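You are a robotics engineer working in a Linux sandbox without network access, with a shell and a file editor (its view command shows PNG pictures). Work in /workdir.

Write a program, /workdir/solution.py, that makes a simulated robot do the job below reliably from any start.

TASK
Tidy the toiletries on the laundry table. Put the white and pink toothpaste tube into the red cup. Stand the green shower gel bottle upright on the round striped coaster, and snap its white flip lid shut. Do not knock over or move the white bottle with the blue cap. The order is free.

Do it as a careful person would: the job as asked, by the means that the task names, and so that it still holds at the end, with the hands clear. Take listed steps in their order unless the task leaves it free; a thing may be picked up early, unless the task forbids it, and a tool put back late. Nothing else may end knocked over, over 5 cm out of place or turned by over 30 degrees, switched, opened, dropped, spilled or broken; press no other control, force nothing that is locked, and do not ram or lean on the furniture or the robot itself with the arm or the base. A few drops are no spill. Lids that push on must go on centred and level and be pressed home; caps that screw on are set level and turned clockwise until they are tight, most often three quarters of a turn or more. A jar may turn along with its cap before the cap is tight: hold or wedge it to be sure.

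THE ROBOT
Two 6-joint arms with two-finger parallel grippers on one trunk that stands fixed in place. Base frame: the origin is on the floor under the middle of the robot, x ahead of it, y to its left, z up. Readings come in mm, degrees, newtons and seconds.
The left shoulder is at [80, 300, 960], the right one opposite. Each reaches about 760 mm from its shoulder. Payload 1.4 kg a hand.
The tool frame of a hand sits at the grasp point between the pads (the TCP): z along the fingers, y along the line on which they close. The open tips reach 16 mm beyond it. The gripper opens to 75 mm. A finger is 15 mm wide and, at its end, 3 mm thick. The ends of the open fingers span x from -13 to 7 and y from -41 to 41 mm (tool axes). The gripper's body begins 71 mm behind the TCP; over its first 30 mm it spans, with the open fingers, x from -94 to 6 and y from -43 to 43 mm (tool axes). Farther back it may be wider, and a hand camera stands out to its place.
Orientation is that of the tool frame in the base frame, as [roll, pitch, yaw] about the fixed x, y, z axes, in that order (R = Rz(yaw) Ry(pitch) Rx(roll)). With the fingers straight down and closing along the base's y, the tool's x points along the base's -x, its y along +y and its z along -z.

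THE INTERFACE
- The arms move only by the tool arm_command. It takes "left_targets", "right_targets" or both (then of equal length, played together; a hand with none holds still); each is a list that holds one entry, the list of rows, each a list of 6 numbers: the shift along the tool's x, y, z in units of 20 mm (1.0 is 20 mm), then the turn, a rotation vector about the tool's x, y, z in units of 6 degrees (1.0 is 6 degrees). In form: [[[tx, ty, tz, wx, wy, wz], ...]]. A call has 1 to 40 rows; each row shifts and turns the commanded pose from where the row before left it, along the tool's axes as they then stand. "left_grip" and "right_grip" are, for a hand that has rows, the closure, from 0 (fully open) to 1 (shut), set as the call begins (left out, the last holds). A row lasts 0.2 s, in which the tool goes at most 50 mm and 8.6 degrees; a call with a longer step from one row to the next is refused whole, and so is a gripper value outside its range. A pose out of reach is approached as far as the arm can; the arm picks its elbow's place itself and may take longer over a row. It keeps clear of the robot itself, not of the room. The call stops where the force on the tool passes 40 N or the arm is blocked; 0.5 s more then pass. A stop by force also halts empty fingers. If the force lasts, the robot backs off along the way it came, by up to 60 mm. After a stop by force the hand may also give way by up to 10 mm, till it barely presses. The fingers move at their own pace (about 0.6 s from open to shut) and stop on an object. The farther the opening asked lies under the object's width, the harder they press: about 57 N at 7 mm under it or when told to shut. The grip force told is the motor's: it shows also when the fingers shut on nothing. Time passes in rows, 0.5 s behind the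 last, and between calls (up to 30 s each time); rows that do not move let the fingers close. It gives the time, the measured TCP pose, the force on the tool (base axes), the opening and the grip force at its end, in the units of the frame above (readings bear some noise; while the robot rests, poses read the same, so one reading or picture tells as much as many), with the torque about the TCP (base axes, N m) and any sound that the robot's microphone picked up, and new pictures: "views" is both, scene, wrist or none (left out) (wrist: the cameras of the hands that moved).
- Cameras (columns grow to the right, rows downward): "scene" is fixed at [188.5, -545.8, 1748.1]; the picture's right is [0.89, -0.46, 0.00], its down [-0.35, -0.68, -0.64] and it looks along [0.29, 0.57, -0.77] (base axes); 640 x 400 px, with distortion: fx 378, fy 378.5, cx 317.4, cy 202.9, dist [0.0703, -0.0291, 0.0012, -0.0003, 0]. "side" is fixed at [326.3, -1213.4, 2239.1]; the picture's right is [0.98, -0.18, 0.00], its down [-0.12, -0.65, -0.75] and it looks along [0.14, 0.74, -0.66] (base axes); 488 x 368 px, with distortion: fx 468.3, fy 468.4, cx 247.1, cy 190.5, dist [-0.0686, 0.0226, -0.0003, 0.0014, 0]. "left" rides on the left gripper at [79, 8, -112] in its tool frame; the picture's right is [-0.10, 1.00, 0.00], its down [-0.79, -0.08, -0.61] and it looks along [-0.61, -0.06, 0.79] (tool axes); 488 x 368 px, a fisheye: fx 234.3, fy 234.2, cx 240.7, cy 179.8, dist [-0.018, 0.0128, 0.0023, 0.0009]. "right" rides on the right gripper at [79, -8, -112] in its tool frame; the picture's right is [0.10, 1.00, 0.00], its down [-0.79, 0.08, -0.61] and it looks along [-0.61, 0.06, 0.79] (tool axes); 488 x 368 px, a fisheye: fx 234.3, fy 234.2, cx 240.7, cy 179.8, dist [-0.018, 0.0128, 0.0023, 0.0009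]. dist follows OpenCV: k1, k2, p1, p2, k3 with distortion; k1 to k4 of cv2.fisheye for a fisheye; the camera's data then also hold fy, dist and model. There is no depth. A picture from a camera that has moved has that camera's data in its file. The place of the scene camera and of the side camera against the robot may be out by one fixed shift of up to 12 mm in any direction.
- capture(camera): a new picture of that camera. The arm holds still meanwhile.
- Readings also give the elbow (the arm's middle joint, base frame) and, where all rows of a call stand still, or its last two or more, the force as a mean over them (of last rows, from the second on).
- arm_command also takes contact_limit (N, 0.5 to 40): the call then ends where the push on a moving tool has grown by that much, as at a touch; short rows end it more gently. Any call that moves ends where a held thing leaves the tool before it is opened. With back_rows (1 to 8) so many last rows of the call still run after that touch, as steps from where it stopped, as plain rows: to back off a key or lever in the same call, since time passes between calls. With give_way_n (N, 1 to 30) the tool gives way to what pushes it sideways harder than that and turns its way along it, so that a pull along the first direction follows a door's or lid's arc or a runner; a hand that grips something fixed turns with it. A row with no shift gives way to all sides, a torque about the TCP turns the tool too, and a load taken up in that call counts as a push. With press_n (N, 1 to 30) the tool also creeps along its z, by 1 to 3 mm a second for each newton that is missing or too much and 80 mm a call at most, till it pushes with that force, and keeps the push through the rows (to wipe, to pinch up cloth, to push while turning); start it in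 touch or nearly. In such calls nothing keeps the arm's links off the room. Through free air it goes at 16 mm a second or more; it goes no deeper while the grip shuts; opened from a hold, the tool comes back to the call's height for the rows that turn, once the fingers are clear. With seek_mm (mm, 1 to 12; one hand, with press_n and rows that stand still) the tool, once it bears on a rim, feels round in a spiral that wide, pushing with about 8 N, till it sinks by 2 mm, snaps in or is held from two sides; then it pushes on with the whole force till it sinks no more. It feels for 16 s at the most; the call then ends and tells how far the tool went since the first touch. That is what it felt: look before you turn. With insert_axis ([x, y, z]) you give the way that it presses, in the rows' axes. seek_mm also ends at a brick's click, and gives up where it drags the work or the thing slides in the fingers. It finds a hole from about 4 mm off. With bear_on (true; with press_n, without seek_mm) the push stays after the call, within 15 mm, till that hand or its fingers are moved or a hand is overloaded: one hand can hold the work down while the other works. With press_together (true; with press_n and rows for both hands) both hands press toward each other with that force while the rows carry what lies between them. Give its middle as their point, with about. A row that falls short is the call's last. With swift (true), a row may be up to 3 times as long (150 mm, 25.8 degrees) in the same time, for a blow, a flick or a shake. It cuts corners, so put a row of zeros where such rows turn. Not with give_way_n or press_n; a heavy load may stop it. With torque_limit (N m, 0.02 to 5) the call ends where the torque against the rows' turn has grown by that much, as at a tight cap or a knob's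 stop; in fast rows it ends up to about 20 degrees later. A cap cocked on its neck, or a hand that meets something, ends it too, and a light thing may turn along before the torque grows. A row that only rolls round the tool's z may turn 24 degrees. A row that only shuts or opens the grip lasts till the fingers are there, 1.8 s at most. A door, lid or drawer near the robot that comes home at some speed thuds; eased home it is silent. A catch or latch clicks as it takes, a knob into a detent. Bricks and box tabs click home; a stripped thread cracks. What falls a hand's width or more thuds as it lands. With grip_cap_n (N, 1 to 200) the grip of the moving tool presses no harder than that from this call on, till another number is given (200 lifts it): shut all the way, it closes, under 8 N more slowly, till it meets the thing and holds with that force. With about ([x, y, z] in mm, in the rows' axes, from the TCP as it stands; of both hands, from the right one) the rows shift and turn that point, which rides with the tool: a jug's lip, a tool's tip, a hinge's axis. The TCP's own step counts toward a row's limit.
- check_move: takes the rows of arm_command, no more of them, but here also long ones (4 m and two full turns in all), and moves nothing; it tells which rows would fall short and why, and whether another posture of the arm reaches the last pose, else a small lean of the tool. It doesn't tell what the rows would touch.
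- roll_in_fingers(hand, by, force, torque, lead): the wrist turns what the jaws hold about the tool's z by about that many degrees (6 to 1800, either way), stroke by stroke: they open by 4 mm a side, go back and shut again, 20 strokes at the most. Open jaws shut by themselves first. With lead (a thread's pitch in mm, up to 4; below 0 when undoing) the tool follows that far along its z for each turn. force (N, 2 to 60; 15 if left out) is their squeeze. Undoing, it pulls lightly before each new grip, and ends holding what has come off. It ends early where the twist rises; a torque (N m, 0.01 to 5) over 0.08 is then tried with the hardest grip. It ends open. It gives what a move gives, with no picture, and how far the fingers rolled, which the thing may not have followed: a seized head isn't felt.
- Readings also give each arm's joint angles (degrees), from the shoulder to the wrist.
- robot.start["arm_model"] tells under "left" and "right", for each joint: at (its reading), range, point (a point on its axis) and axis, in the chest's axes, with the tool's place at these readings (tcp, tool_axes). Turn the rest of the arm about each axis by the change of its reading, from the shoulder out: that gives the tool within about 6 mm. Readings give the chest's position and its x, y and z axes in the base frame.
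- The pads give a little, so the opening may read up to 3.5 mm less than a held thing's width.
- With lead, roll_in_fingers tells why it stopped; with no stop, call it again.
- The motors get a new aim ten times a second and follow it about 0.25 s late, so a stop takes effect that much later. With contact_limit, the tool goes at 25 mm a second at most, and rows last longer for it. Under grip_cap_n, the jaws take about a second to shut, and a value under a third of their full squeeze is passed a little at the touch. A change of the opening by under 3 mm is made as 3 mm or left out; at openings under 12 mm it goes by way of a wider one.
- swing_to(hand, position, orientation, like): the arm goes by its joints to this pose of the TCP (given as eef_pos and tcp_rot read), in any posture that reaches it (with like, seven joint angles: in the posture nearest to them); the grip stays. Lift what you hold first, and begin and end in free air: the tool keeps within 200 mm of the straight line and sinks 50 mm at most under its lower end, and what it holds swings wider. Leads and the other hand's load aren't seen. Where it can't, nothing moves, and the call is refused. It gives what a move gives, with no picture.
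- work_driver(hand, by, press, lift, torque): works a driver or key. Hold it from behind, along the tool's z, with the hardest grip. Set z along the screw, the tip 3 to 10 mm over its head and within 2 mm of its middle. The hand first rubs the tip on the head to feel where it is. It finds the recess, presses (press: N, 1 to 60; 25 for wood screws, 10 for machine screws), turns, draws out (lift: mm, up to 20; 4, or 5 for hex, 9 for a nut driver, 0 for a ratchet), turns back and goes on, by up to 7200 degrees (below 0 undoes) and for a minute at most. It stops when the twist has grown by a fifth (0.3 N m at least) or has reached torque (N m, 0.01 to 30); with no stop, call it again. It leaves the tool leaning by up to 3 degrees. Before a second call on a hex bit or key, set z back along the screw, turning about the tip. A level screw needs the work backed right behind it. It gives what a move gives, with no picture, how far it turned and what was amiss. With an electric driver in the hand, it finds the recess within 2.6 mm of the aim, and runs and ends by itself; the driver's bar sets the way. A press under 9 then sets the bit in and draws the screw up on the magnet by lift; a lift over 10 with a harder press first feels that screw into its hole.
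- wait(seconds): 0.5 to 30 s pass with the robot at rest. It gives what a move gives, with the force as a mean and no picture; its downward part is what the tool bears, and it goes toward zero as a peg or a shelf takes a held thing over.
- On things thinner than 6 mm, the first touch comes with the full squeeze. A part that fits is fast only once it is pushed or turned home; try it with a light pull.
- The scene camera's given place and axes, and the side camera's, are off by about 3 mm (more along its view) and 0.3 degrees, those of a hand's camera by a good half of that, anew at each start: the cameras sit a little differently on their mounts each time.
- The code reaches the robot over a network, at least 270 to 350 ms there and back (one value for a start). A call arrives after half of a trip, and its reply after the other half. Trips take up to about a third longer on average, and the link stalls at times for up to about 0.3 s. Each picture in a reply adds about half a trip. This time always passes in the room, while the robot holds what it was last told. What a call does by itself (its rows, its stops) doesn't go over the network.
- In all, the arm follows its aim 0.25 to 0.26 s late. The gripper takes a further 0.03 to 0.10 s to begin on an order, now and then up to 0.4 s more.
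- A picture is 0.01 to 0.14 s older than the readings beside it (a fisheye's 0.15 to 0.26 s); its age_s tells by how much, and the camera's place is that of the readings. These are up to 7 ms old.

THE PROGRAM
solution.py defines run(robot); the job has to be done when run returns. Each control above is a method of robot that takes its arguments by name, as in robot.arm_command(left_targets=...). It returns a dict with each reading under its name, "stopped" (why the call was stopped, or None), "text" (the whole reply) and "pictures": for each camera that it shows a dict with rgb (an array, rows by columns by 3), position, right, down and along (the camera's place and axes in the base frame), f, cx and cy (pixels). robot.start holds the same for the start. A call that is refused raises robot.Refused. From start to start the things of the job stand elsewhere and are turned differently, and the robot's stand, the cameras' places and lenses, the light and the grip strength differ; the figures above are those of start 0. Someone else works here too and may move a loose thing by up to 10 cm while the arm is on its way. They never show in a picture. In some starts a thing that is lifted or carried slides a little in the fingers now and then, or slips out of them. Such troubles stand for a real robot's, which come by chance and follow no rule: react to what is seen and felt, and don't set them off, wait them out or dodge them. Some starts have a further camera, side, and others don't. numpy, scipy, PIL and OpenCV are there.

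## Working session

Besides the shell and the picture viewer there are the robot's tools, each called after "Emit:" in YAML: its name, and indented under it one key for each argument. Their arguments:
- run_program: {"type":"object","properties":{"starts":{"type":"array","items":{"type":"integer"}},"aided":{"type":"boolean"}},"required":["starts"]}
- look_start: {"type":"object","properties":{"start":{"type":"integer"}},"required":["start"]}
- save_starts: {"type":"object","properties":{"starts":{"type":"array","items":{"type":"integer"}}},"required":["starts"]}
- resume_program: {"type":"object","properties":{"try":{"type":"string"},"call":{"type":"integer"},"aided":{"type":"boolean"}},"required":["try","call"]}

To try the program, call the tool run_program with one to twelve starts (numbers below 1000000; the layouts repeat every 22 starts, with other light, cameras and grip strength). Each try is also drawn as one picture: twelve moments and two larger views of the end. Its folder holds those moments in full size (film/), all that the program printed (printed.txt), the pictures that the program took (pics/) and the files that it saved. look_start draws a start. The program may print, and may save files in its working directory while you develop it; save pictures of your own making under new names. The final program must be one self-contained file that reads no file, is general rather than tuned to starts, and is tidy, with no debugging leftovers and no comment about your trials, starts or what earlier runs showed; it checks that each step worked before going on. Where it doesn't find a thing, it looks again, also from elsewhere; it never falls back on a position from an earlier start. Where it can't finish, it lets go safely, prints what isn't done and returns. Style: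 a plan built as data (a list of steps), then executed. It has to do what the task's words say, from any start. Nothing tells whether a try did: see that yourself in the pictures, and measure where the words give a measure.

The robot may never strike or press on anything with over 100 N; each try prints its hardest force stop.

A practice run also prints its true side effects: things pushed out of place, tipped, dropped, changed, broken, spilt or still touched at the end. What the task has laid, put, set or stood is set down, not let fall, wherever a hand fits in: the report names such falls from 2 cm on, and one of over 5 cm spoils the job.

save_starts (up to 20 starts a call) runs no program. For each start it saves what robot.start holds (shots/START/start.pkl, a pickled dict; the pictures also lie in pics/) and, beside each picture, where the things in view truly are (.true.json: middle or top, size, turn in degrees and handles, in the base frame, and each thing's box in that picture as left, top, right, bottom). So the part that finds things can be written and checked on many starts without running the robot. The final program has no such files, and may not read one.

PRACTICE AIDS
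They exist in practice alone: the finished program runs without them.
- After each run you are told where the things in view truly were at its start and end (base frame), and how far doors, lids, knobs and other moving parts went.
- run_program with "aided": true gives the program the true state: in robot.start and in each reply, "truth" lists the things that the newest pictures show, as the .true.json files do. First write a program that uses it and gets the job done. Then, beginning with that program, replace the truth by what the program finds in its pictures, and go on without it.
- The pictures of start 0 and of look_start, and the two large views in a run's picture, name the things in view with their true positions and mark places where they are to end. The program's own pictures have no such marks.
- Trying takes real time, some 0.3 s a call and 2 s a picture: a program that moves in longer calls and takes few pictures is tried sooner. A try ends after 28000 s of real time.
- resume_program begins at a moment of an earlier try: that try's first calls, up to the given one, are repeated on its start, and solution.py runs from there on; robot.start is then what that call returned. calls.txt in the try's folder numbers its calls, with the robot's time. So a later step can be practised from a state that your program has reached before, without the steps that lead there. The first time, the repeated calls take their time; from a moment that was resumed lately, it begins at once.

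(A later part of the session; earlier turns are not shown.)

View /workdir/runs/036_start200/film.png

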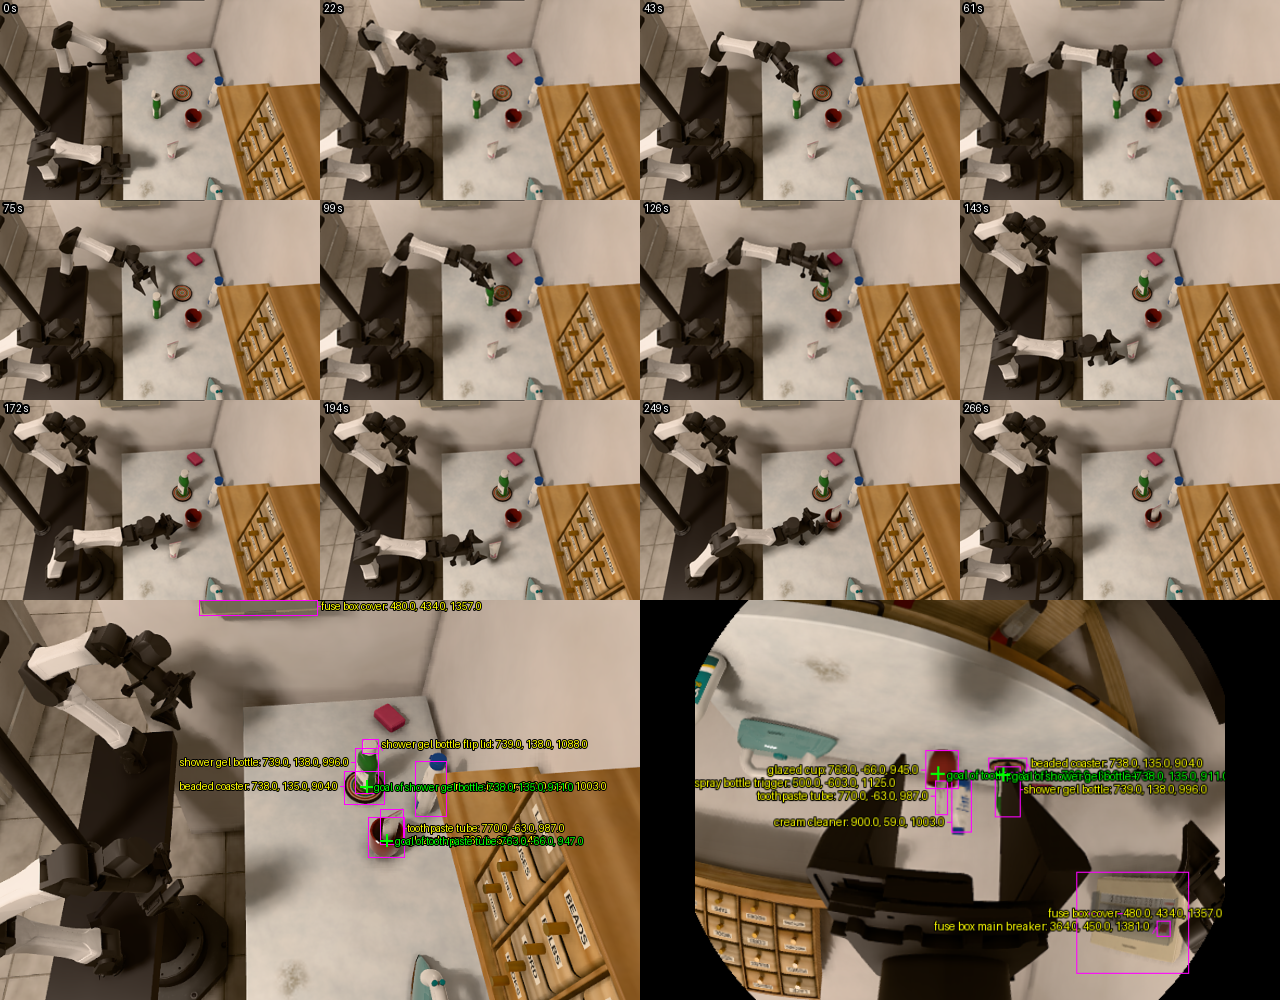

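```bash
cd /workdir; ls runs/036_start200; cat runs/036_start200/printed.txt; grep -n -i "thud\|stopped\|left the tool" runs/036_start2*/calls.txt | cut -c1-250 | head -20
```

```text
calls.txt
film
film.png
pics
printed.txt
solution.py
while carrying the tube: the right arm stopped: stopped in row 7 (right hand): the held thing left the tool; the commanded pose is now the measured one
put the toothpaste tube into the cup: the tube has slipped out of the fingers
All done.
```

Emit:
run_program:
  starts: [212,213,214,215,216,217,218,219,220,221]

```text
start 212: the program ran to its end; ended at 174 s after 117 calls; force stops 0; side effects: none; picture: runs/037_start212/film.png
truly, at the start (base frame, mm): toothpaste tube middle [539.0, 21.0, 982.0], turned -83.0 degrees; glazed cup middle [691.0, 123.0, 945.0], turned 79.0 degrees; shower gel bottle middle [565.0, 302.0, 988.0], turned 113.0 degrees; beaded coaster middle [690.0, 330.0, 904.0], turned 88.0 degrees; shower gel bottle flip lid middle [550.0, 296.0, 1097.0], turned to 70.0 degrees (shut 0.0, open 150.0); cream cleaner middle [854.0, 178.0, 1003.0], turned -177.0 degrees; laundry table right drawer middle [566.0, -373.0, 798.0], slid to 0.0 (shut 0.0, open 270.0); laundry table left drawer middle [566.0, 132.0, 798.0], slid to 0.0 (shut 0.0, open 270.0); spray bottle middle [500.0, -640.0, 1035.0], turned -90.0 degrees
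truly, at the end (base frame, mm): toothpaste tube middle [689.0, 124.0, 987.0], turned -16.0 degrees; glazed cup middle [691.0, 123.0, 945.0], turned 79.0 degrees; shower gel bottle middle [691.0, 333.0, 996.0], turned 94.0 degrees; beaded coaster middle [690.0, 330.0, 904.0], turned 88.0 degrees; shower gel bottle flip lid middle [691.0, 334.0, 1088.0], turned to -0.0 degrees (shut 0.0, open 150.0); cream cleaner middle [854.0, 178.0, 1003.0], turned -177.0 degrees; fuse box main breaker middle [364.0, 450.0, 1381.0], turned to 28.0 degrees (shut -28.0, open 28.0); fuse box lights breaker middle [390.0, 455.0, 1379.0], turned to 28.0 degrees (shut -28.0, open 28.0); fuse box sockets breaker middle [408.0, 455.0, 1379.0], turned to 28.0 degrees (shut -28.0, open 28.0); fuse box cover middle [480.0, 434.0, 1357.0], turned to -0.0 degrees (shut 0.0, open 100.0); spray bottle trigger middle [500.0, -603.0, 1125.0], turned to -0.0 degrees (shut 0.0, open 20.0)
truly, parts that move: shower gel bottle flip lid turns from 0 (shut) to 150 (open) degrees: 70 at the start, -0 to 70 on the way, -0 at the end; laundry table right drawer slides from 0 (shut) to 270 (open) mm: 0 at the start, 0 to 0 on the way, 0 at the end; laundry table left drawer slides from 0 (shut) to 270 (open) mm: 0 at the start, 0 to 0 on the way, 0 at the end; fuse box main breaker turns from -28 (shut) to 28 (open) degrees: 28 at the start, 28 to 28 on the way, 28 at the end; fuse box cover turns from 0 (shut) to 100 (open) degrees: -0 at the start, -0 to -0 on the way, -0 at the end; fuse box lights breaker turns from -28 (shut) to 28 (open) degrees: 28 at the start, 28 to 28 on the way, 28 at the end; fuse box sockets breaker turns from -28 (shut) to 28 (open) degrees: 28 at the start, 28 to 28 on the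 way, 28 at the end; spray bottle trigger turns from 0 (shut) to 20 (open) degrees: -0 at the start, -0 to -0 on the way, -0 at the end
All done.

start 213: the program ran to its end; ended at 244 s after 159 calls; force stops 0; side effects: none; picture: runs/037_start213/film.png
truly, at the start (base frame, mm): toothpaste tube middle [431.0, -101.0, 982.0], turned -81.0 degrees; glazed cup middle [720.0, -67.0, 945.0], turned -28.0 degrees; shower gel bottle middle [512.0, 34.0, 988.0], turned -79.0 degrees; beaded coaster middle [598.0, 328.0, 904.0], turned -13.0 degrees; shower gel bottle flip lid middle [528.0, 37.0, 1097.0], turned to 70.0 degrees (shut 0.0, open 150.0); cream cleaner middle [856.0, 179.0, 1003.0], turned 68.0 degrees; spray bottle middle [400.0, -540.0, 1035.0], turned -90.0 degrees; spray bottle trigger middle [400.0, -503.0, 1125.0], turned to -0.0 degrees (shut 0.0, open 20.0); laundry table left drawer middle [466.0, 232.0, 798.0], slid to 0.0 (shut 0.0, open 270.0); laundry table right drawer middle [466.0, -273.0, 798.0], slid to 0.0 (shut 0.0, open 270.0); fuse box cover middle [380.0, 534.0, 1357.0], turned to -0.0 degrees (shut 0.0, open 100.0); fuse box main breaker middle [264.0, 550.0, 1381.0], turned to 28.0 degrees (shut -28.0, open 28.0)
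truly, at the end (base frame, mm): toothpaste tube middle [724.0, -68.0, 987.0], turned -29.0 degrees; glazed cup middle [720.0, -67.0, 945.0], turned -28.0 degrees; shower gel bottle middle [596.0, 330.0, 996.0], turned -24.0 degrees; beaded coaster middle [598.0, 328.0, 904.0], turned -13.0 degrees; shower gel bottle flip lid middle [595.0, 330.0, 1088.0], turned to -0.0 degrees (shut 0.0, open 150.0); cream cleaner middle [856.0, 179.0, 1003.0], turned 68.0 degrees; spray bottle trigger middle [400.0, -503.0, 1125.0], turned to -0.0 degrees (shut 0.0, open 20.0); spray bottle middle [400.0, -540.0, 1035.0], turned -90.0 degrees; laundry table right drawer middle [466.0, -273.0, 798.0], slid to 0.0 (shut 0.0, open 270.0); laundry table left drawer middle [466.0, 232.0, 798.0], slid to 0.0 (shut 0.0, open 270.0); fuse box cover middle [380.0, 534.0, 1357.0], turned to -0.0 degrees (shut 0.0, open 100.0); fuse box main breaker middle [264.0, 550.0, 1381.0], turned to 28.0 degrees (shut -28.0, open 28.0)
truly, parts that move: shower gel bottle flip lid turns from 0 (shut) to 150 (open) degrees: 70 at the start, -0 to 70 on the way, -0 at the end; spray bottle trigger turns from 0 (shut) to 20 (open) degrees: -0 at the start, -0 to -0 on the way, -0 at the end; laundry table left drawer slides from 0 (shut) to 270 (open) mm: 0 at the start, 0 to 0 on the way, 0 at the end; laundry table right drawer slides from 0 (shut) to 270 (open) mm: 0 at the start, 0 to 0 on the way, 0 at the end; fuse box cover turns from 0 (shut) to 100 (open) degrees: -0 at the start, -0 to -0 on the way, -0 at the end; fuse box main breaker turns from -28 (shut) to 28 (open) degrees: 28 at the start, 28 to 28 on the way, 28 at the end; cream cleaner flip lid turns from 0 (shut) to 150 (open) degrees: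 -0 at the start, -0 to -0 on the way, -0 at the end; fuse box oven breaker turns from -28 (shut) to 28 (open) degrees: 28 at the start, 28 to 28 on the way, 28 at the end
All done.

start 214: the program ran to its end; ended at 188 s after 124 calls; force stops 0; side effects: none; picture: runs/037_start214/film.png
truly, at the start (base frame, mm): toothpaste tube middle [642.0, -237.0, 982.0], turned -131.0 degrees; glazed cup middle [728.0, -61.0, 945.0], turned 85.0 degrees; shower gel bottle middle [465.0, 38.0, 988.0], turned -53.0 degrees; beaded coaster middle [598.0, 185.0, 904.0], turned 26.0 degrees; shower gel bottle flip lid middle [478.0, 48.0, 1097.0], turned to 70.0 degrees (shut 0.0, open 150.0); cream cleaner middle [852.0, -32.0, 1003.0], turned -36.0 degrees; laundry table right drawer middle [566.0, -473.0, 798.0], slid to 0.0 (shut 0.0, open 270.0); laundry table left drawer middle [566.0, 32.0, 798.0], slid to 0.0 (shut 0.0, open 270.0)
truly, at the end (base frame, mm): toothpaste tube middle [733.0, -55.0, 987.0], turned -161.0 degrees; glazed cup middle [728.0, -61.0, 945.0], turned 85.0 degrees; shower gel bottle middle [595.0, 182.0, 996.0], turned 41.0 degrees; beaded coaster middle [598.0, 185.0, 904.0], turned 26.0 degrees; shower gel bottle flip lid middle [595.0, 182.0, 1088.0], turned to -0.0 degrees (shut 0.0, open 150.0); cream cleaner middle [852.0, -32.0, 1003.0], turned -36.0 degrees; fuse box main breaker middle [364.0, 350.0, 1381.0], turned to 28.0 degrees (shut -28.0, open 28.0); fuse box lights breaker middle [390.0, 355.0, 1379.0], turned to 28.0 degrees (shut -28.0, open 28.0); fuse box sockets breaker middle [408.0, 355.0, 1379.0], turned to 28.0 degrees (shut -28.0, open 28.0); fuse box cover middle [480.0, 334.0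, 1357.0], turned to -0.0 degrees (shut 0.0, open 100.0); fuse box oven breaker middle [570.0, 355.0, 1379.0], turned to 28.0 degrees (shut -28.0, open 28.0)
truly, parts that move: shower gel bottle flip lid turns from 0 (shut) to 150 (open) degrees: 70 at the start, -0 to 70 on the way, -0 at the end; laundry table right drawer slides from 0 (shut) to 270 (open) mm: 0 at the start, 0 to 0 on the way, 0 at the end; laundry table left drawer slides from 0 (shut) to 270 (open) mm: 0 at the start, 0 to 0 on the way, 0 at the end; fuse box main breaker turns from -28 (shut) to 28 (open) degrees: 28 at the start, 28 to 28 on the way, 28 at the end; fuse box cover turns from 0 (shut) to 100 (open) degrees: -0 at the start, -0 to -0 on the way, -0 at the end; fuse box lights breaker turns from -28 (shut) to 28 (open) degrees: 28 at the start, 28 to 28 on the way, 28 at the end; fuse box sockets breaker turns from -28 (shut) to 28 (open) degrees: 28 at the start, 28 to 28 on the way, 28 at the end; fuse box oven breaker turns from -28 (shut) to 28 (open) degrees: 28 at the start, 28 to 28 on the way, 28 at the end
All done.

start 215: the program ran to its end; ended at 197 s after 126 calls; force stops 0; side effects: none; picture: runs/037_start215/film.png
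truly, at the start (base frame, mm): toothpaste tube middle [539.0, -380.0, 982.0], turned 33.0 degrees; glazed cup middle [604.0, -117.0, 945.0], turned -63.0 degrees; shower gel bottle middle [490.0, -37.0, 988.0], turned 122.0 degrees; beaded coaster middle [525.0, 214.0, 904.0], turned 179.0 degrees; shower gel bottle flip lid middle [476.0, -46.0, 1097.0], turned to 70.0 degrees (shut 0.0, open 150.0); cream cleaner middle [755.0, 161.0, 1003.0], turned -16.0 degrees; spray bottle middle [500.0, -640.0, 1035.0], turned -90.0 degrees; spray bottle trigger middle [500.0, -603.0, 1125.0], turned to -0.0 degrees (shut 0.0, open 20.0); laundry table left drawer middle [566.0, 132.0, 798.0], slid to 0.0 (shut 0.0, open 270.0); laundry table right drawer middle [566.0, -373.0, 798.0], slid to 0.0 (shut 0.0, open 270.0)
truly, at the end (base frame, mm): toothpaste tube middle [600.0, -117.0, 987.0], turned 28.0 degrees; glazed cup middle [604.0, -117.0, 945.0], turned -63.0 degrees; shower gel bottle middle [525.0, 214.0, 996.0], turned 159.0 degrees; beaded coaster middle [525.0, 214.0, 904.0], turned 179.0 degrees; shower gel bottle flip lid middle [525.0, 214.0, 1088.0], turned to -0.0 degrees (shut 0.0, open 150.0); cream cleaner middle [755.0, 161.0, 1003.0], turned -16.0 degrees; fuse box main breaker middle [364.0, 450.0, 1381.0], turned to 28.0 degrees (shut -28.0, open 28.0); fuse box lights breaker middle [390.0, 455.0, 1379.0], turned to 28.0 degrees (shut -28.0, open 28.0); fuse box sockets breaker middle [408.0, 455.0, 1379.0], turned to 28.0 degrees (shut -28.0, open 28.0); fuse box cover middle [480.0, 434.0, 1357.0], turned to -0.0 degrees (shut 0.0, open 100.0); spray bottle trigger middle [500.0, -603.0, 1125.0], turned to -0.0 degrees (shut 0.0, open 20.0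)
truly, parts that move: shower gel bottle flip lid turns from 0 (shut) to 150 (open) degrees: 70 at the start, -0 to 70 on the way, -0 at the end; spray bottle trigger turns from 0 (shut) to 20 (open) degrees: -0 at the start, -0 to -0 on the way, -0 at the end; laundry table left drawer slides from 0 (shut) to 270 (open) mm: 0 at the start, 0 to 0 on the way, 0 at the end; laundry table right drawer slides from 0 (shut) to 270 (open) mm: 0 at the start, 0 to 0 on the way, 0 at the end; fuse box main breaker turns from -28 (shut) to 28 (open) degrees: 28 at the start, 28 to 28 on the way, 28 at the end; fuse box lights breaker turns from -28 (shut) to 28 (open) degrees: 28 at the start, 28 to 28 on the way, 28 at the end; fuse box sockets breaker turns from -28 (shut) to 28 (open) degrees: 28 at the start, 28 to 28 on the way, 28 at the end; fuse box cover turns from 0 (shut) to 100 (open) degrees: -0 at the start, -0 to -0 on the way, -0 at the end
All done.

start 216: the program ran to its end; ended at 243 s after 159 calls; force stops 0; side effects: none; picture: runs/037_start216/film.png
truly, at the start (base frame, mm): toothpaste tube middle [689.0, -314.0, 982.0], turned 22.0 degrees; glazed cup middle [726.0, -153.0, 945.0], turned 100.0 degrees; shower gel bottle middle [516.0, 41.0, 988.0], turned -11.0 degrees; beaded coaster middle [726.0, 73.0, 904.0], turned -39.0 degrees; shower gel bottle flip lid middle [519.0, 57.0, 1097.0], turned to 70.0 degrees (shut 0.0, open 150.0); cream cleaner middle [867.0, -102.0, 1003.0], turned -62.0 degrees; laundry table right drawer middle [566.0, -423.0, 798.0], slid to 0.0 (shut 0.0, open 270.0); laundry table left drawer middle [566.0, 82.0, 798.0], slid to 0.0 (shut 0.0, open 270.0)
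truly, at the end (base frame, mm): toothpaste tube middle [729.0, -153.0, 987.0], turned 13.0 degrees; glazed cup middle [726.0, -153.0, 945.0], turned 100.0 degrees; shower gel bottle middle [726.0, 73.0, 996.0], turned 34.0 degrees; beaded coaster middle [726.0, 73.0, 904.0], turned -39.0 degrees; shower gel bottle flip lid middle [726.0, 73.0, 1088.0], turned to -0.0 degrees (shut 0.0, open 150.0); cream cleaner middle [867.0, -102.0, 1003.0], turned -62.0 degrees; fuse box main breaker middle [364.0, 400.0, 1381.0], turned to 28.0 degrees (shut -28.0, open 28.0); fuse box lights breaker middle [390.0, 405.0, 1379.0], turned to 28.0 degrees (shut -28.0, open 28.0); fuse box sockets breaker middle [408.0, 405.0, 1379.0], turned to 28.0 degrees (shut -28.0, open 28.0); fuse box cover middle [480.0, 384.0, 1357.0], turned to -0.0 degrees (shut 0.0, open 100.0)
truly, parts that move: shower gel bottle flip lid turns from 0 (shut) to 150 (open) degrees: 70 at the start, -0 to 70 on the way, -0 at the end; laundry table right drawer slides from 0 (shut) to 270 (open) mm: 0 at the start, 0 to 0 on the way, 0 at the end; laundry table left drawer slides from 0 (shut) to 270 (open) mm: 0 at the start, 0 to 0 on the way, 0 at the end; fuse box cover turns from 0 (shut) to 100 (open) degrees: -0 at the start, -0 to -0 on the way, -0 at the end; fuse box main breaker turns from -28 (shut) to 28 (open) degrees: 28 at the start, 28 to 28 on the way, 28 at the end; fuse box lights breaker turns from -28 (shut) to 28 (open) degrees: 28 at the start, 28 to 28 on the way, 28 at the end; fuse box sockets breaker turns from -28 (shut) to 28 (open) degrees: 28 at the start, 28 to 28 on the way, 28 at the end; fuse box oven breaker turns from -28 (shut) to 28 (open) degrees: 28 at the start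, 28 to 28 on the way, 28 at the end
All done.

start 217: the program ran to its end; ended at 188 s after 121 calls; force stops 0; side effects: none; picture: runs/037_start217/film.png
truly, at the start (base frame, mm): toothpaste tube middle [561.0, -277.0, 982.0], turned 36.0 degrees; glazed cup middle [778.0, -106.0, 945.0], turned 6.0 degrees; shower gel bottle middle [512.0, 50.0, 988.0], turned 125.0 degrees; beaded coaster middle [690.0, 243.0, 904.0], turned -144.0 degrees; shower gel bottle flip lid middle [499.0, 41.0, 1097.0], turned to 70.0 degrees (shut 0.0, open 150.0); cream cleaner middle [876.0, 127.0, 1003.0], turned 101.0 degrees; laundry table right drawer middle [566.0, -273.0, 798.0], slid to 0.0 (shut 0.0, open 270.0); laundry table left drawer middle [566.0, 232.0, 798.0], slid to 0.0 (shut 0.0, open 270.0); spray bottle middle [500.0, -540.0, 1035.0], turned -90.0 degrees; spray bottle trigger middle [500.0, -503.0, 1125.0], turned to -0.0 degrees (shut 0.0, open 20.0)
truly, at the end (base frame, mm): toothpaste tube middle [785.0, -101.0, 987.0], turned 14.0 degrees; glazed cup middle [778.0, -106.0, 945.0], turned 6.0 degrees; shower gel bottle middle [687.0, 244.0, 996.0], turned 105.0 degrees; beaded coaster middle [690.0, 243.0, 904.0], turned -144.0 degrees; shower gel bottle flip lid middle [688.0, 244.0, 1088.0], turned to -0.0 degrees (shut 0.0, open 150.0); cream cleaner middle [876.0, 127.0, 1003.0], turned 101.0 degrees; spray bottle trigger middle [500.0, -503.0, 1125.0], turned to -0.0 degrees (shut 0.0, open 20.0); spray bottle middle [500.0, -540.0, 1035.0], turned -90.0 degrees; fuse box main breaker middle [364.0, 550.0, 1381.0], turned to 28.0 degrees (shut -28.0, open 28.0); fuse box cover middle [480.0, 534.0, 1357.0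], turned to -0.0 degrees (shut 0.0, open 100.0)
truly, parts that move: shower gel bottle flip lid turns from 0 (shut) to 150 (open) degrees: 70 at the start, -0 to 70 on the way, -0 at the end; laundry table right drawer slides from 0 (shut) to 270 (open) mm: 0 at the start, 0 to 0 on the way, 0 at the end; laundry table left drawer slides from 0 (shut) to 270 (open) mm: 0 at the start, 0 to 0 on the way, 0 at the end; spray bottle trigger turns from 0 (shut) to 20 (open) degrees: -0 at the start, -0 to -0 on the way, -0 at the end; fuse box main breaker turns from -28 (shut) to 28 (open) degrees: 28 at the start, 28 to 28 on the way, 28 at the end; fuse box cover turns from 0 (shut) to 100 (open) degrees: -0 at the start, -0 to -0 on the way, -0 at the end; cream cleaner flip lid turns from 0 (shut) to 150 (open) degrees: -0 at the start, -0 to -0 on the way, -0 at the end; fuse box oven breaker turns from -28 (shut) to 28 (open) degrees: 28 at the start, 28 to 28 on the way, 28 at the end
All done.

start 218: the program ran to its end; ended at 194 s after 120 calls; force stops 0; side effects: none; picture: runs/037_start218/film.png
truly, at the start (base frame, mm): toothpaste tube middle [631.0, -149.0, 982.0], turned 137.0 degrees; glazed cup middle [716.0, -37.0, 945.0], turned -88.0 degrees; shower gel bottle middle [492.0, 69.0, 988.0], turned 9.0 degrees; beaded coaster middle [530.0, 252.0, 904.0], turned 22.0 degrees; shower gel bottle flip lid middle [489.0, 85.0, 1097.0], turned to 70.0 degrees (shut 0.0, open 150.0); cream cleaner middle [741.0, 223.0, 1003.0], turned -171.0 degrees; spray bottle trigger middle [400.0, -603.0, 1125.0], turned to -0.0 degrees (shut 0.0, open 20.0); spray bottle middle [400.0, -640.0, 1035.0], turned -90.0 degrees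; laundry table left drawer middle [466.0, 132.0, 798.0], slid to 0.0 (shut 0.0, open 270.0); laundry table right drawer middle [466.0, -373.0, 798.0], slid to 0.0 (shut 0.0, open 270.0); fuse box cover middle [380.0, 434.0, 1357.0], turned to -0.0 degrees (shut 0.0, open 100.0); fuse box main breaker middle [264.0, 450.0, 1381.0], turned to 28.0 degrees (shut -28.0, open 28.0); cream cleaner flip lid middle [741.0, 223.0, 1110.0], turned to -0.0 degrees (shut 0.0, open 150.0)
truly, at the end (base frame, mm): toothpaste tube middle [716.0, -37.0, 987.0], turned -158.0 degrees; glazed cup middle [716.0, -37.0, 945.0], turned -88.0 degrees; shower gel bottle middle [529.0, 253.0, 996.0], turned 7.0 degrees; beaded coaster middle [530.0, 252.0, 904.0], turned 22.0 degrees; shower gel bottle flip lid middle [529.0, 253.0, 1088.0], turned to -0.0 degrees (shut 0.0, open 150.0); cream cleaner middle [741.0, 223.0, 1003.0], turned -171.0 degrees; fuse box cover middle [380.0, 434.0, 1357.0], turned to -0.0 degrees (shut 0.0, open 100.0); fuse box main breaker middle [264.0, 450.0, 1381.0], turned to 28.0 degrees (shut -28.0, open 28.0); spray bottle trigger middle [400.0, -603.0, 1125.0], turned to -0.0 degrees (shut 0.0, open 20.0); fuse box oven breaker middle [470.0, 455.0, 1379.0], turned to 28.0 degrees (shut -28.0, open 28.0); laundry table left drawer middle [466.0, 132.0, 798.0], slid to 0.0 (shut 0.0, open 270.0); laundry table right drawer middle [466.0, -373.0, 798.0], slid to 0.0 (shut 0.0, open 270.0); spray bottle middle [400.0, -640.0, 1035.0], turned -90.0 degrees
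truly, parts that move: shower gel bottle flip lid turns from 0 (shut) to 150 (open) degrees: 70 at the start, -0 to 70 on the way, -0 at the end; spray bottle trigger turns from 0 (shut) to 20 (open) degrees: -0 at the start, -0 to -0 on the way, -0 at the end; laundry table left drawer slides from 0 (shut) to 270 (open) mm: 0 at the start, 0 to 0 on the way, 0 at the end; laundry table right drawer slides from 0 (shut) to 270 (open) mm: 0 at the start, 0 to 0 on the way, 0 at the end; fuse box cover turns from 0 (shut) to 100 (open) degrees: -0 at the start, -0 to -0 on the way, -0 at the end; fuse box main breaker turns from -28 (shut) to 28 (open) degrees: 28 at the start, 28 to 28 on the way, 28 at the end; cream cleaner flip lid turns from 0 (shut) to 150 (open) degrees: -0 at the start, -0 to -0 on the way, -0 at the end; fuse box oven breaker turns from -28 (shut) to 28 (open) degrees: 28 at the start, 28 to 28 on the way, 28 at the end
All done.

start 219: the program ran to its end; ended at 209 s after 129 calls; force stops 0; side effects: none; picture: runs/037_start219/film.png
truly, at the start (base frame, mm): toothpaste tube middle [557.0, -318.0, 982.0], turned 168.0 degrees; glazed cup middle [579.0, -71.0, 945.0], turned -59.0 degrees; shower gel bottle middle [373.0, 245.0, 988.0], turned -155.0 degrees; beaded coaster middle [583.0, 338.0, 904.0], turned 90.0 degrees; shower gel bottle flip lid middle [380.0, 230.0, 1097.0], turned to 70.0 degrees (shut 0.0, open 150.0); cream cleaner middle [899.0, 53.0, 1003.0], turned 159.0 degrees; laundry table right drawer middle [516.0, -423.0, 798.0], slid to 0.0 (shut 0.0, open 270.0); laundry table left drawer middle [516.0, 82.0, 798.0], slid to 0.0 (shut 0.0, open 270.0)
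truly, at the end (base frame, mm): toothpaste tube middle [578.0, -66.0, 987.0], turned -166.0 degrees; glazed cup middle [579.0, -71.0, 945.0], turned -59.0 degrees; shower gel bottle middle [579.0, 336.0, 996.0], turned -128.0 degrees; beaded coaster middle [583.0, 338.0, 904.0], turned 90.0 degrees; shower gel bottle flip lid middle [579.0, 336.0, 1088.0], turned to -0.0 degrees (shut 0.0, open 150.0); cream cleaner middle [899.0, 53.0, 1003.0], turned 159.0 degrees; fuse box main breaker middle [314.0, 400.0, 1381.0], turned to 28.0 degrees (shut -28.0, open 28.0); fuse box lights breaker middle [340.0, 405.0, 1379.0], turned to 28.0 degrees (shut -28.0, open 28.0); fuse box sockets breaker middle [358.0, 405.0, 1379.0], turned to 28.0 degrees (shut -28.0, open 28.0); fuse box cover middle [430.0, 384.0, 1357.0], turned to -0.0 degrees (shut 0.0, open 100.0); fuse box oven breaker middle [520.0, 405.0, 1379.0], turned to 28.0 degrees (shut -28.0, open 28.0); spray bottle trigger middle [450.0, -653.0, 1125.0], turned to -0.0 degrees (shut 0.0, open 20.0)
truly, parts that move: shower gel bottle flip lid turns from 0 (shut) to 150 (open) degrees: 70 at the start, -0 to 70 on the way, -0 at the end; laundry table right drawer slides from 0 (shut) to 270 (open) mm: 0 at the start, 0 to 0 on the way, 0 at the end; laundry table left drawer slides from 0 (shut) to 270 (open) mm: 0 at the start, 0 to 0 on the way, 0 at the end; fuse box main breaker turns from -28 (shut) to 28 (open) degrees: 28 at the start, 28 to 28 on the way, 28 at the end; fuse box cover turns from 0 (shut) to 100 (open) degrees: -0 at the start, -0 to -0 on the way, -0 at the end; spray bottle trigger turns from 0 (shut) to 20 (open) degrees: -0 at the start, -0 to -0 on the way, -0 at the end; fuse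 box sockets breaker turns from -28 (shut) to 28 (open) degrees: 28 at the start, 28 to 28 on the way, 28 at the end; fuse box oven breaker turns from -28 (shut) to 28 (open) degrees: 28 at the start, 28 to 28 on the way, 28 at the end
All done.

start 220: the program ran to its end; ended at 175 s after 115 calls; force stops 0; side effects: none; picture: runs/037_start220/film.png
truly, at the start (base frame, mm): toothpaste tube middle [511.0, -172.0, 982.0], turned -32.0 degrees; glazed cup middle [665.0, 116.0, 945.0], turned 91.0 degrees; shower gel bottle middle [479.0, 14.0, 988.0], turned 72.0 degrees; beaded coaster middle [568.0, 329.0, 904.0], turned 100.0 degrees; shower gel bottle flip lid middle [464.0, 19.0, 1097.0], turned to 70.0 degrees (shut 0.0, open 150.0); cream cleaner middle [938.0, 197.0, 1003.0], turned 153.0 degrees; laundry table right drawer middle [566.0, -373.0, 798.0], slid to 0.0 (shut 0.0, open 270.0); laundry table left drawer middle [566.0, 132.0, 798.0], slid to 0.0 (shut 0.0, open 270.0); spray bottle middle [500.0, -640.0, 1035.0], turned -90.0 degrees; spray bottle trigger middle [500.0, -603.0, 1125.0], turned to -0.0 degrees (shut 0.0, open 20.0)
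truly, at the end (base frame, mm): toothpaste tube middle [663.0, 117.0, 987.0], turned -26.0 degrees; glazed cup middle [665.0, 116.0, 945.0], turned 91.0 degrees; shower gel bottle middle [564.0, 328.0, 996.0], turned 84.0 degrees; beaded coaster middle [568.0, 329.0, 904.0], turned 100.0 degrees; shower gel bottle flip lid middle [564.0, 328.0, 1088.0], turned to -0.0 degrees (shut 0.0, open 150.0); cream cleaner middle [938.0, 197.0, 1003.0], turned 153.0 degrees; fuse box main breaker middle [364.0, 450.0, 1381.0], turned to 28.0 degrees (shut -28.0, open 28.0); fuse box lights breaker middle [390.0, 455.0, 1379.0], turned to 28.0 degrees (shut -28.0, open 28.0); fuse box sockets breaker middle [408.0, 455.0, 1379.0], turned to 28.0 degrees (shut -28.0, open 28.0); fuse box cover middle [480.0, 434.0, 1357.0], turned to -0.0 degrees (shut 0.0, open 100.0); spray bottle trigger middle [500.0, -603.0, 1125.0], turned to -0.0 degrees (shut 0.0, open 20.0)
truly, parts that move: shower gel bottle flip lid turns from 0 (shut) to 150 (open) degrees: 70 at the start, -0 to 70 on the way, -0 at the end; laundry table right drawer slides from 0 (shut) to 270 (open) mm: 0 at the start, 0 to 0 on the way, 0 at the end; laundry table left drawer slides from 0 (shut) to 270 (open) mm: 0 at the start, 0 to 0 on the way, 0 at the end; spray bottle trigger turns from 0 (shut) to 20 (open) degrees: -0 at the start, -0 to -0 on the way, -0 at the end; fuse box cover turns from 0 (shut) to 100 (open) degrees: -0 at the start, -0 to -0 on the way, -0 at the end; fuse box lights breaker turns from -28 (shut) to 28 (open) degrees: 28 at the start, 28 to 28 on the way, 28 at the end; fuse box sockets breaker turns from -28 (shut) to 28 (open) degrees: 28 at the start, 28 to 28 on the way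, 28 at the end; fuse box main breaker turns from -28 (shut) to 28 (open) degrees: 28 at the start, 28 to 28 on the way, 28 at the end
All done.

start 221: the program ran to its end; ended at 433 s after 238 calls; force stops 0; side effects: none; picture: runs/037_start221/film.png
truly, at the start (base frame, mm): toothpaste tube middle [674.0, -72.0, 982.0], turned 103.0 degrees; glazed cup middle [613.0, 58.0, 945.0], turned -27.0 degrees; shower gel bottle middle [473.0, 77.0, 988.0], turned 48.0 degrees; beaded coaster middle [554.0, 329.0, 904.0], turned 37.0 degrees; shower gel bottle flip lid middle [461.0, 88.0, 1097.0], turned to 70.0 degrees (shut 0.0, open 150.0); cream cleaner middle [813.0, 218.0, 1003.0], turned -25.0 degrees; laundry table right drawer middle [566.0, -423.0, 798.0], slid to 0.0 (shut 0.0, open 270.0); laundry table left drawer middle [566.0, 82.0, 798.0], slid to 0.0 (shut 0.0, open 270.0)
truly, at the end (base frame, mm): toothpaste tube middle [673.0, 59.0, 919.0], turned -15.0 degrees; glazed cup middle [612.0, 58.0, 945.0], turned -27.0 degrees; shower gel bottle middle [553.0, 330.0, 996.0], turned 123.0 degrees; beaded coaster middle [554.0, 329.0, 904.0], turned 37.0 degrees; shower gel bottle flip lid middle [553.0, 330.0, 1088.0], turned to -0.0 degrees (shut 0.0, open 150.0); cream cleaner middle [813.0, 218.0, 1003.0], turned -25.0 degrees; fuse box main breaker middle [364.0, 400.0, 1381.0], turned to 28.0 degrees (shut -28.0, open 28.0); fuse box lights breaker middle [390.0, 405.0, 1379.0], turned to 28.0 degrees (shut -28.0, open 28.0); fuse box sockets breaker middle [408.0, 405.0, 1379.0], turned to 28.0 degrees (shut -28.0, open 28.0); fuse box cover middle [480.0, 384.0, 1357.0], turned to -0.0 degrees (shut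 0.0, open 100.0); fuse box oven breaker middle [570.0, 405.0, 1379.0], turned to 28.0 degrees (shut -28.0, open 28.0)
truly, parts that move: shower gel bottle flip lid turns from 0 (shut) to 150 (open) degrees: 70 at the start, -0 to 70 on the way, -0 at the end; laundry table right drawer slides from 0 (shut) to 270 (open) mm: 0 at the start, 0 to 0 on the way, 0 at the end; laundry table left drawer slides from 0 (shut) to 270 (open) mm: 0 at the start, 0 to 0 on the way, 0 at the end; fuse box main breaker turns from -28 (shut) to 28 (open) degrees: 28 at the start, 28 to 28 on the way, 28 at the end; fuse box lights breaker turns from -28 (shut) to 28 (open) degrees: 28 at the start, 28 to 28 on the way, 28 at the end; fuse box sockets breaker turns from -28 (shut) to 28 (open) degrees: 28 at the start, 28 to 28 on the way, 28 at the end; fuse box cover turns from 0 (shut) to 100 (open) degrees: -0 at the start, -0 to -0 on the way, -0 at the end; fuse box oven breaker turns from -28 (shut) to 28 (open) degrees: 28 at the start, 28 to 28 on the way, 28 at the end
while carrying the tube: the right arm stopped: stopped in row 5 (right hand): the held thing left the tool; the commanded pose is now the measured one
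put the toothpaste tube into the cup: the tube has slipped out of the fingers
put the toothpaste tube into the cup: no arm can take the tube
put the toothpaste tube into the cup: no arm can take the tube
put the toothpaste tube into the cup: no arm can take the tube
put the toothpaste tube into the cup: no arm can take the tube
put the toothpaste tube into the cup: no arm can take the tube
put the toothpaste tube into the cup: no arm can take the tube
put the toothpaste tube into the cup: no arm can take the tube
Not done: put the toothpaste tube into the cup
```

View /workdir/runs/037_start221/film.png

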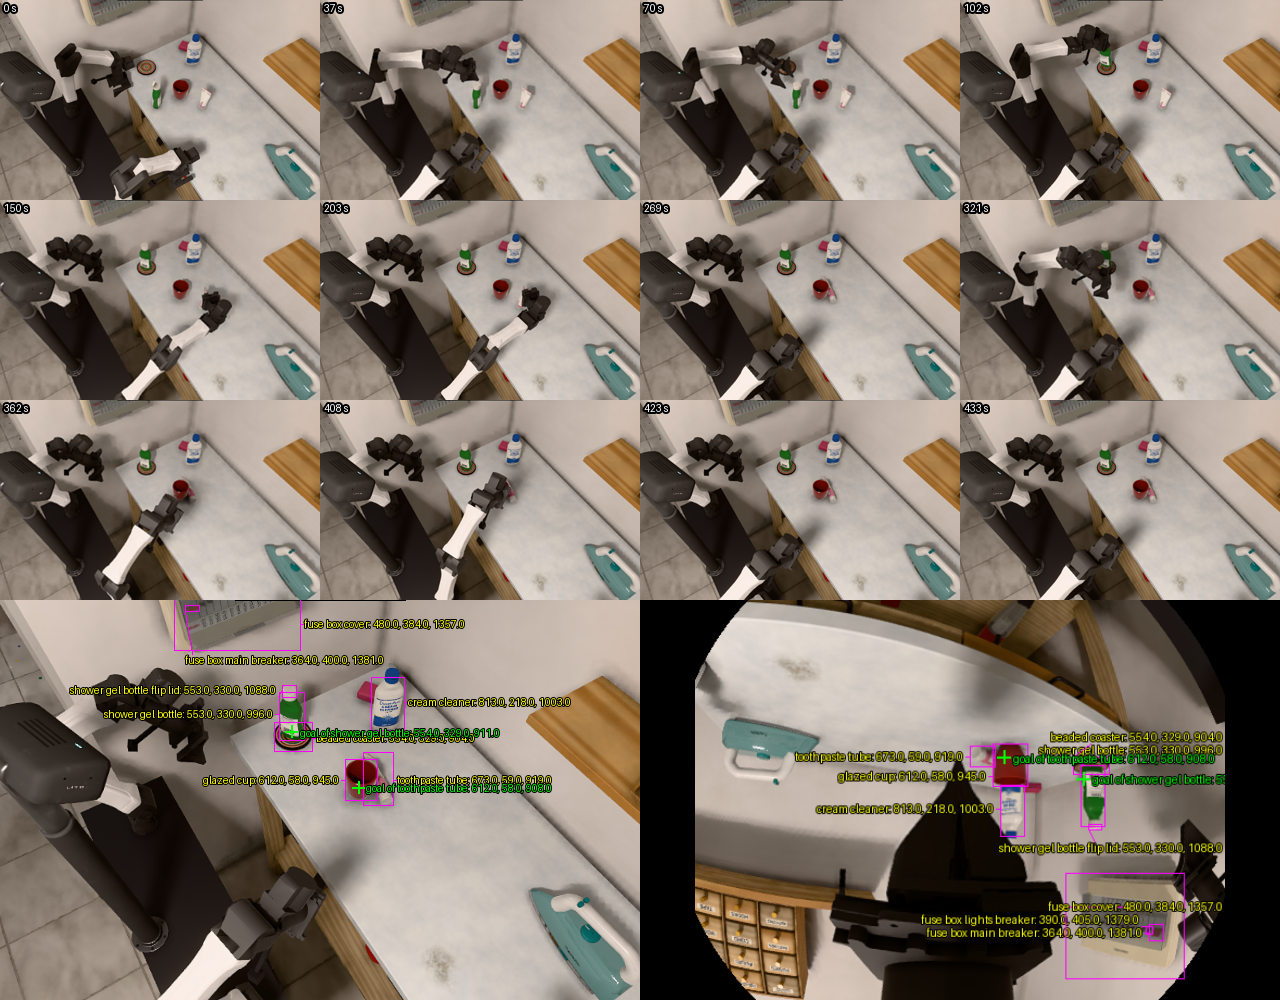

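```bash
cd /workdir; sed -n 95,240p runs/037_start221/calls.txt | cut -c1-150; ls runs/037_start221/pics | wc -l; ls dev; cat dev/t11.py
```

```text
95 149.6 s arm_command
96 151.9 s arm_command
97 153.3 s arm_command
98 153.6 s capture
99 154.1 s capture
100 154.6 s capture
101 159.8 s arm_command
102 160.8 s swing_to
103 162.3 s arm_command
104 162.6 s capture
105 163.1 s capture
106 163.6 s capture
107 166.7 s arm_command
108 167.9 s arm_command
109 169.2 s arm_command
110 170.4 s arm_command
111 172.2 s arm_command
112 173.5 s arm_command
113 175.5 s arm_command
114 178.0 s arm_command
115 178.3 s capture
116 178.8 s capture
117 179.4 s capture
118 181.6 s arm_command
119 182.0 s capture
120 182.5 s capture
121 183.1 s capture
122 185.3 s arm_command
123 186.5 s arm_command
124 188.4 s arm_command
125 189.6 s arm_command
126 191.5 s arm_command
127 192.7 s arm_command
128 198.3 s arm_command
129 201.1 s arm_command
130 202.5 s arm_command
131 202.9 s capture
132 203.4 s capture
133 203.9 s capture
134 207.8 s arm_command
135 208.9 s swing_to
136 210.3 s arm_command
137 210.6 s capture
138 211.1 s capture
139 211.6 s capture
140 214.7 s arm_command
141 216.0 s arm_command
142 217.3 s arm_command
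143 219.3 s arm_command
144 220.5 s arm_command
145 222.6 s arm_command
146 225.0 s arm_command
147 225.4 s capture
148 225.9 s capture
149 226.4 s capture
150 228.8 s arm_command
151 229.2 s capture
152 229.7 s capture
153 230.2 s capture
154 232.3 s arm_command
155 234.2 s arm_command
156 235.4 s arm_command
157 237.3 s arm_command
158 238.7 s arm_command
159 244.5 s arm_command
160 246.6 s arm_command
161 248.1 s arm_command
162 248.4 s capture
163 248.9 s capture
164 249.3 s capture
165 253.1 s arm_command
166 254.5 s arm_command
167 255.8 s arm_command
168 256.1 s capture
169 256.6 s capture
170 257.1 s capture
171 267.6 s arm_command
172 268.6 s swing_to
173 269.0 s capture
174 269.5 s capture
175 269.9 s capture
176 270.4 s capture
177 279.8 s capture
178 280.4 s capture
179 280.9 s capture
180 281.4 s capture
181 300.8 s arm_command
182 301.2 s capture
183 301.7 s capture
184 302.2 s capture
185 320.6 s arm_command
186 320.9 s capture
187 321.4 s capture
188 321.9 s capture
189 343.5 s arm_command
190 343.9 s capture
191 344.3 s capture
192 344.9 s capture
193 360.3 s arm_command
194 362.5 s arm_command
195 362.8 s capture
196 363.3 s capture
197 363.8 s capture
198 379.2 s arm_command
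199 379.5 s capture
200 380.1 s capture
201 380.6 s capture
202 397.8 s arm_command
203 398.2 s capture
204 398.7 s capture
205 399.2 s capture
206 407.8 s arm_command
207 408.1 s capture
208 408.7 s capture
209 409.1 s capture
210 413.2 s arm_command
211 413.5 s capture
212 414.0 s capture
213 414.6 s capture
214 415.0 s capture
215 416.7 s capture
216 417.1 s capture
217 417.6 s capture
218 418.1 s capture
219 419.8 s capture
220 420.3 s capture
221 420.8 s capture
222 421.3 s capture
223 423.0 s capture
224 423.5 s capture
225 424.0 s capture
226 424.5 s capture
227 425.7 s capture
228 426.2 s capture
229 426.7 s capture
230 427.2 s capture
231 428.6 s capture
232 429.1 s capture
233 429.6 s capture
234 430.2 s capture
235 431.6 s capture
236 432.1 s capture
237 432.6 s capture
238 433.1 s capture
266
c1.pkl
c1.py
c2.py
c3.py
dv.py
e1.py
e2.py
ed.py
kin.py
knock_only.py
log.py
noside.py
replay.py
resume.py
s1.py
s2.py
s3.py
sag.py
sag2.py
sag3.py
shove.py
spec.pkl
t1.py
t10.py
t11.py
t12.py
t13.py
t14.py
t15.py
t16.py
t2.py
t3.py
t4.py
t5.py
t6.py
t7.py
t8.py
t9.py
vis.py
x1.py
x2.py
x3.py
x4.py
x_hoist.py
x_press.py
x_rigid.py
xlib.py
# coverage of lying tube recovery (rigid)
import sys; sys.path[:0]=['/workdir','/workdir/dev']
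from t2 import *
from multiprocessing import Pool
def job(i):
    rng=np.random.default_rng(i); w,room=true_world(i%22); t=w.things['tube']
    for a in w.arms.values(): a.reading=a.home
    B=w.things['bottle']; B.lid=0; target=w.things['cup']
    B.pose=shifted(pose(w.things['coaster'].place,B.pose[:3,:3]),8*UP)
    p0=t.place.copy(); P=[T for g in list(t.postures())[1:] for T in g]
    for k in range(100):
        foot=p0+(target.place-p0)*rng.uniform(0,0.8)+rng.normal(0,15,3); foot[2]=0
        t.pose=shifted(P[rng.integers(len(P))],foot); t.pose=shifted(t.pose,t.pose[:3,2]*[20,20,0])
        sk=apply(t.pose,t.skin())
        if min(o.distance(sk).min() for o in w.known if o is not t)>2 and apply(t.pose,70*UP)[0]>room.low[0]-50: break
    mid=apply(t.pose,80*UP); rel=bearing(t.pose[:3,2]); o=[]; t0=time.process_time()
    r=min(np.hypot(*(mid-a.base)[:2]) for a in w.arms.values())
    for step in range(4):
        for g in (in_cup,stood_handy,laid_handy):
            c=best_carry(room,t,g)
            if c: break
        if not c: o.append('NONE'); break
        a=c.arm
        try: room.way(a,backed(c.grasp,STAND_OFF),75)
        except Trouble: o.append('!way')
        a.reading=shifted(c.grasp,HOVER*UP); a.held,a.grip=t,inverse(c.grasp)@t.pose; t.pose=a.pose@a.grip
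        rr=best_release(room,a,t,a.grip,g(room,a,t),a.pose)
        if not rr: o.append('NOREL'); break
        try: room.way(a,rr.entry,40); o.append(g.__name__)
        except Trouble: o.append('!way2'+g.__name__)
        t.pose=rr.final@a.grip; a.held=None; a.reading=a.home
        if g is in_cup: break
    return i,mid[:2].round(),'r%d'%r,round(rel),o,'%.1fs'%(time.process_time()-t0)
R=Pool(2).map(job,range(int(sys.argv[1])),1)
print(*[' '.join(map(str,r)) for r in R if 'NO' in str(r[4]) or len(r[4])>3 or '!' in str(r[4]) or 'v' in sys.argv],sep=' | ')
print(Counter(' '.join(r[4]) for r in R), max(float(r[5][:-1]) for r in R))
```

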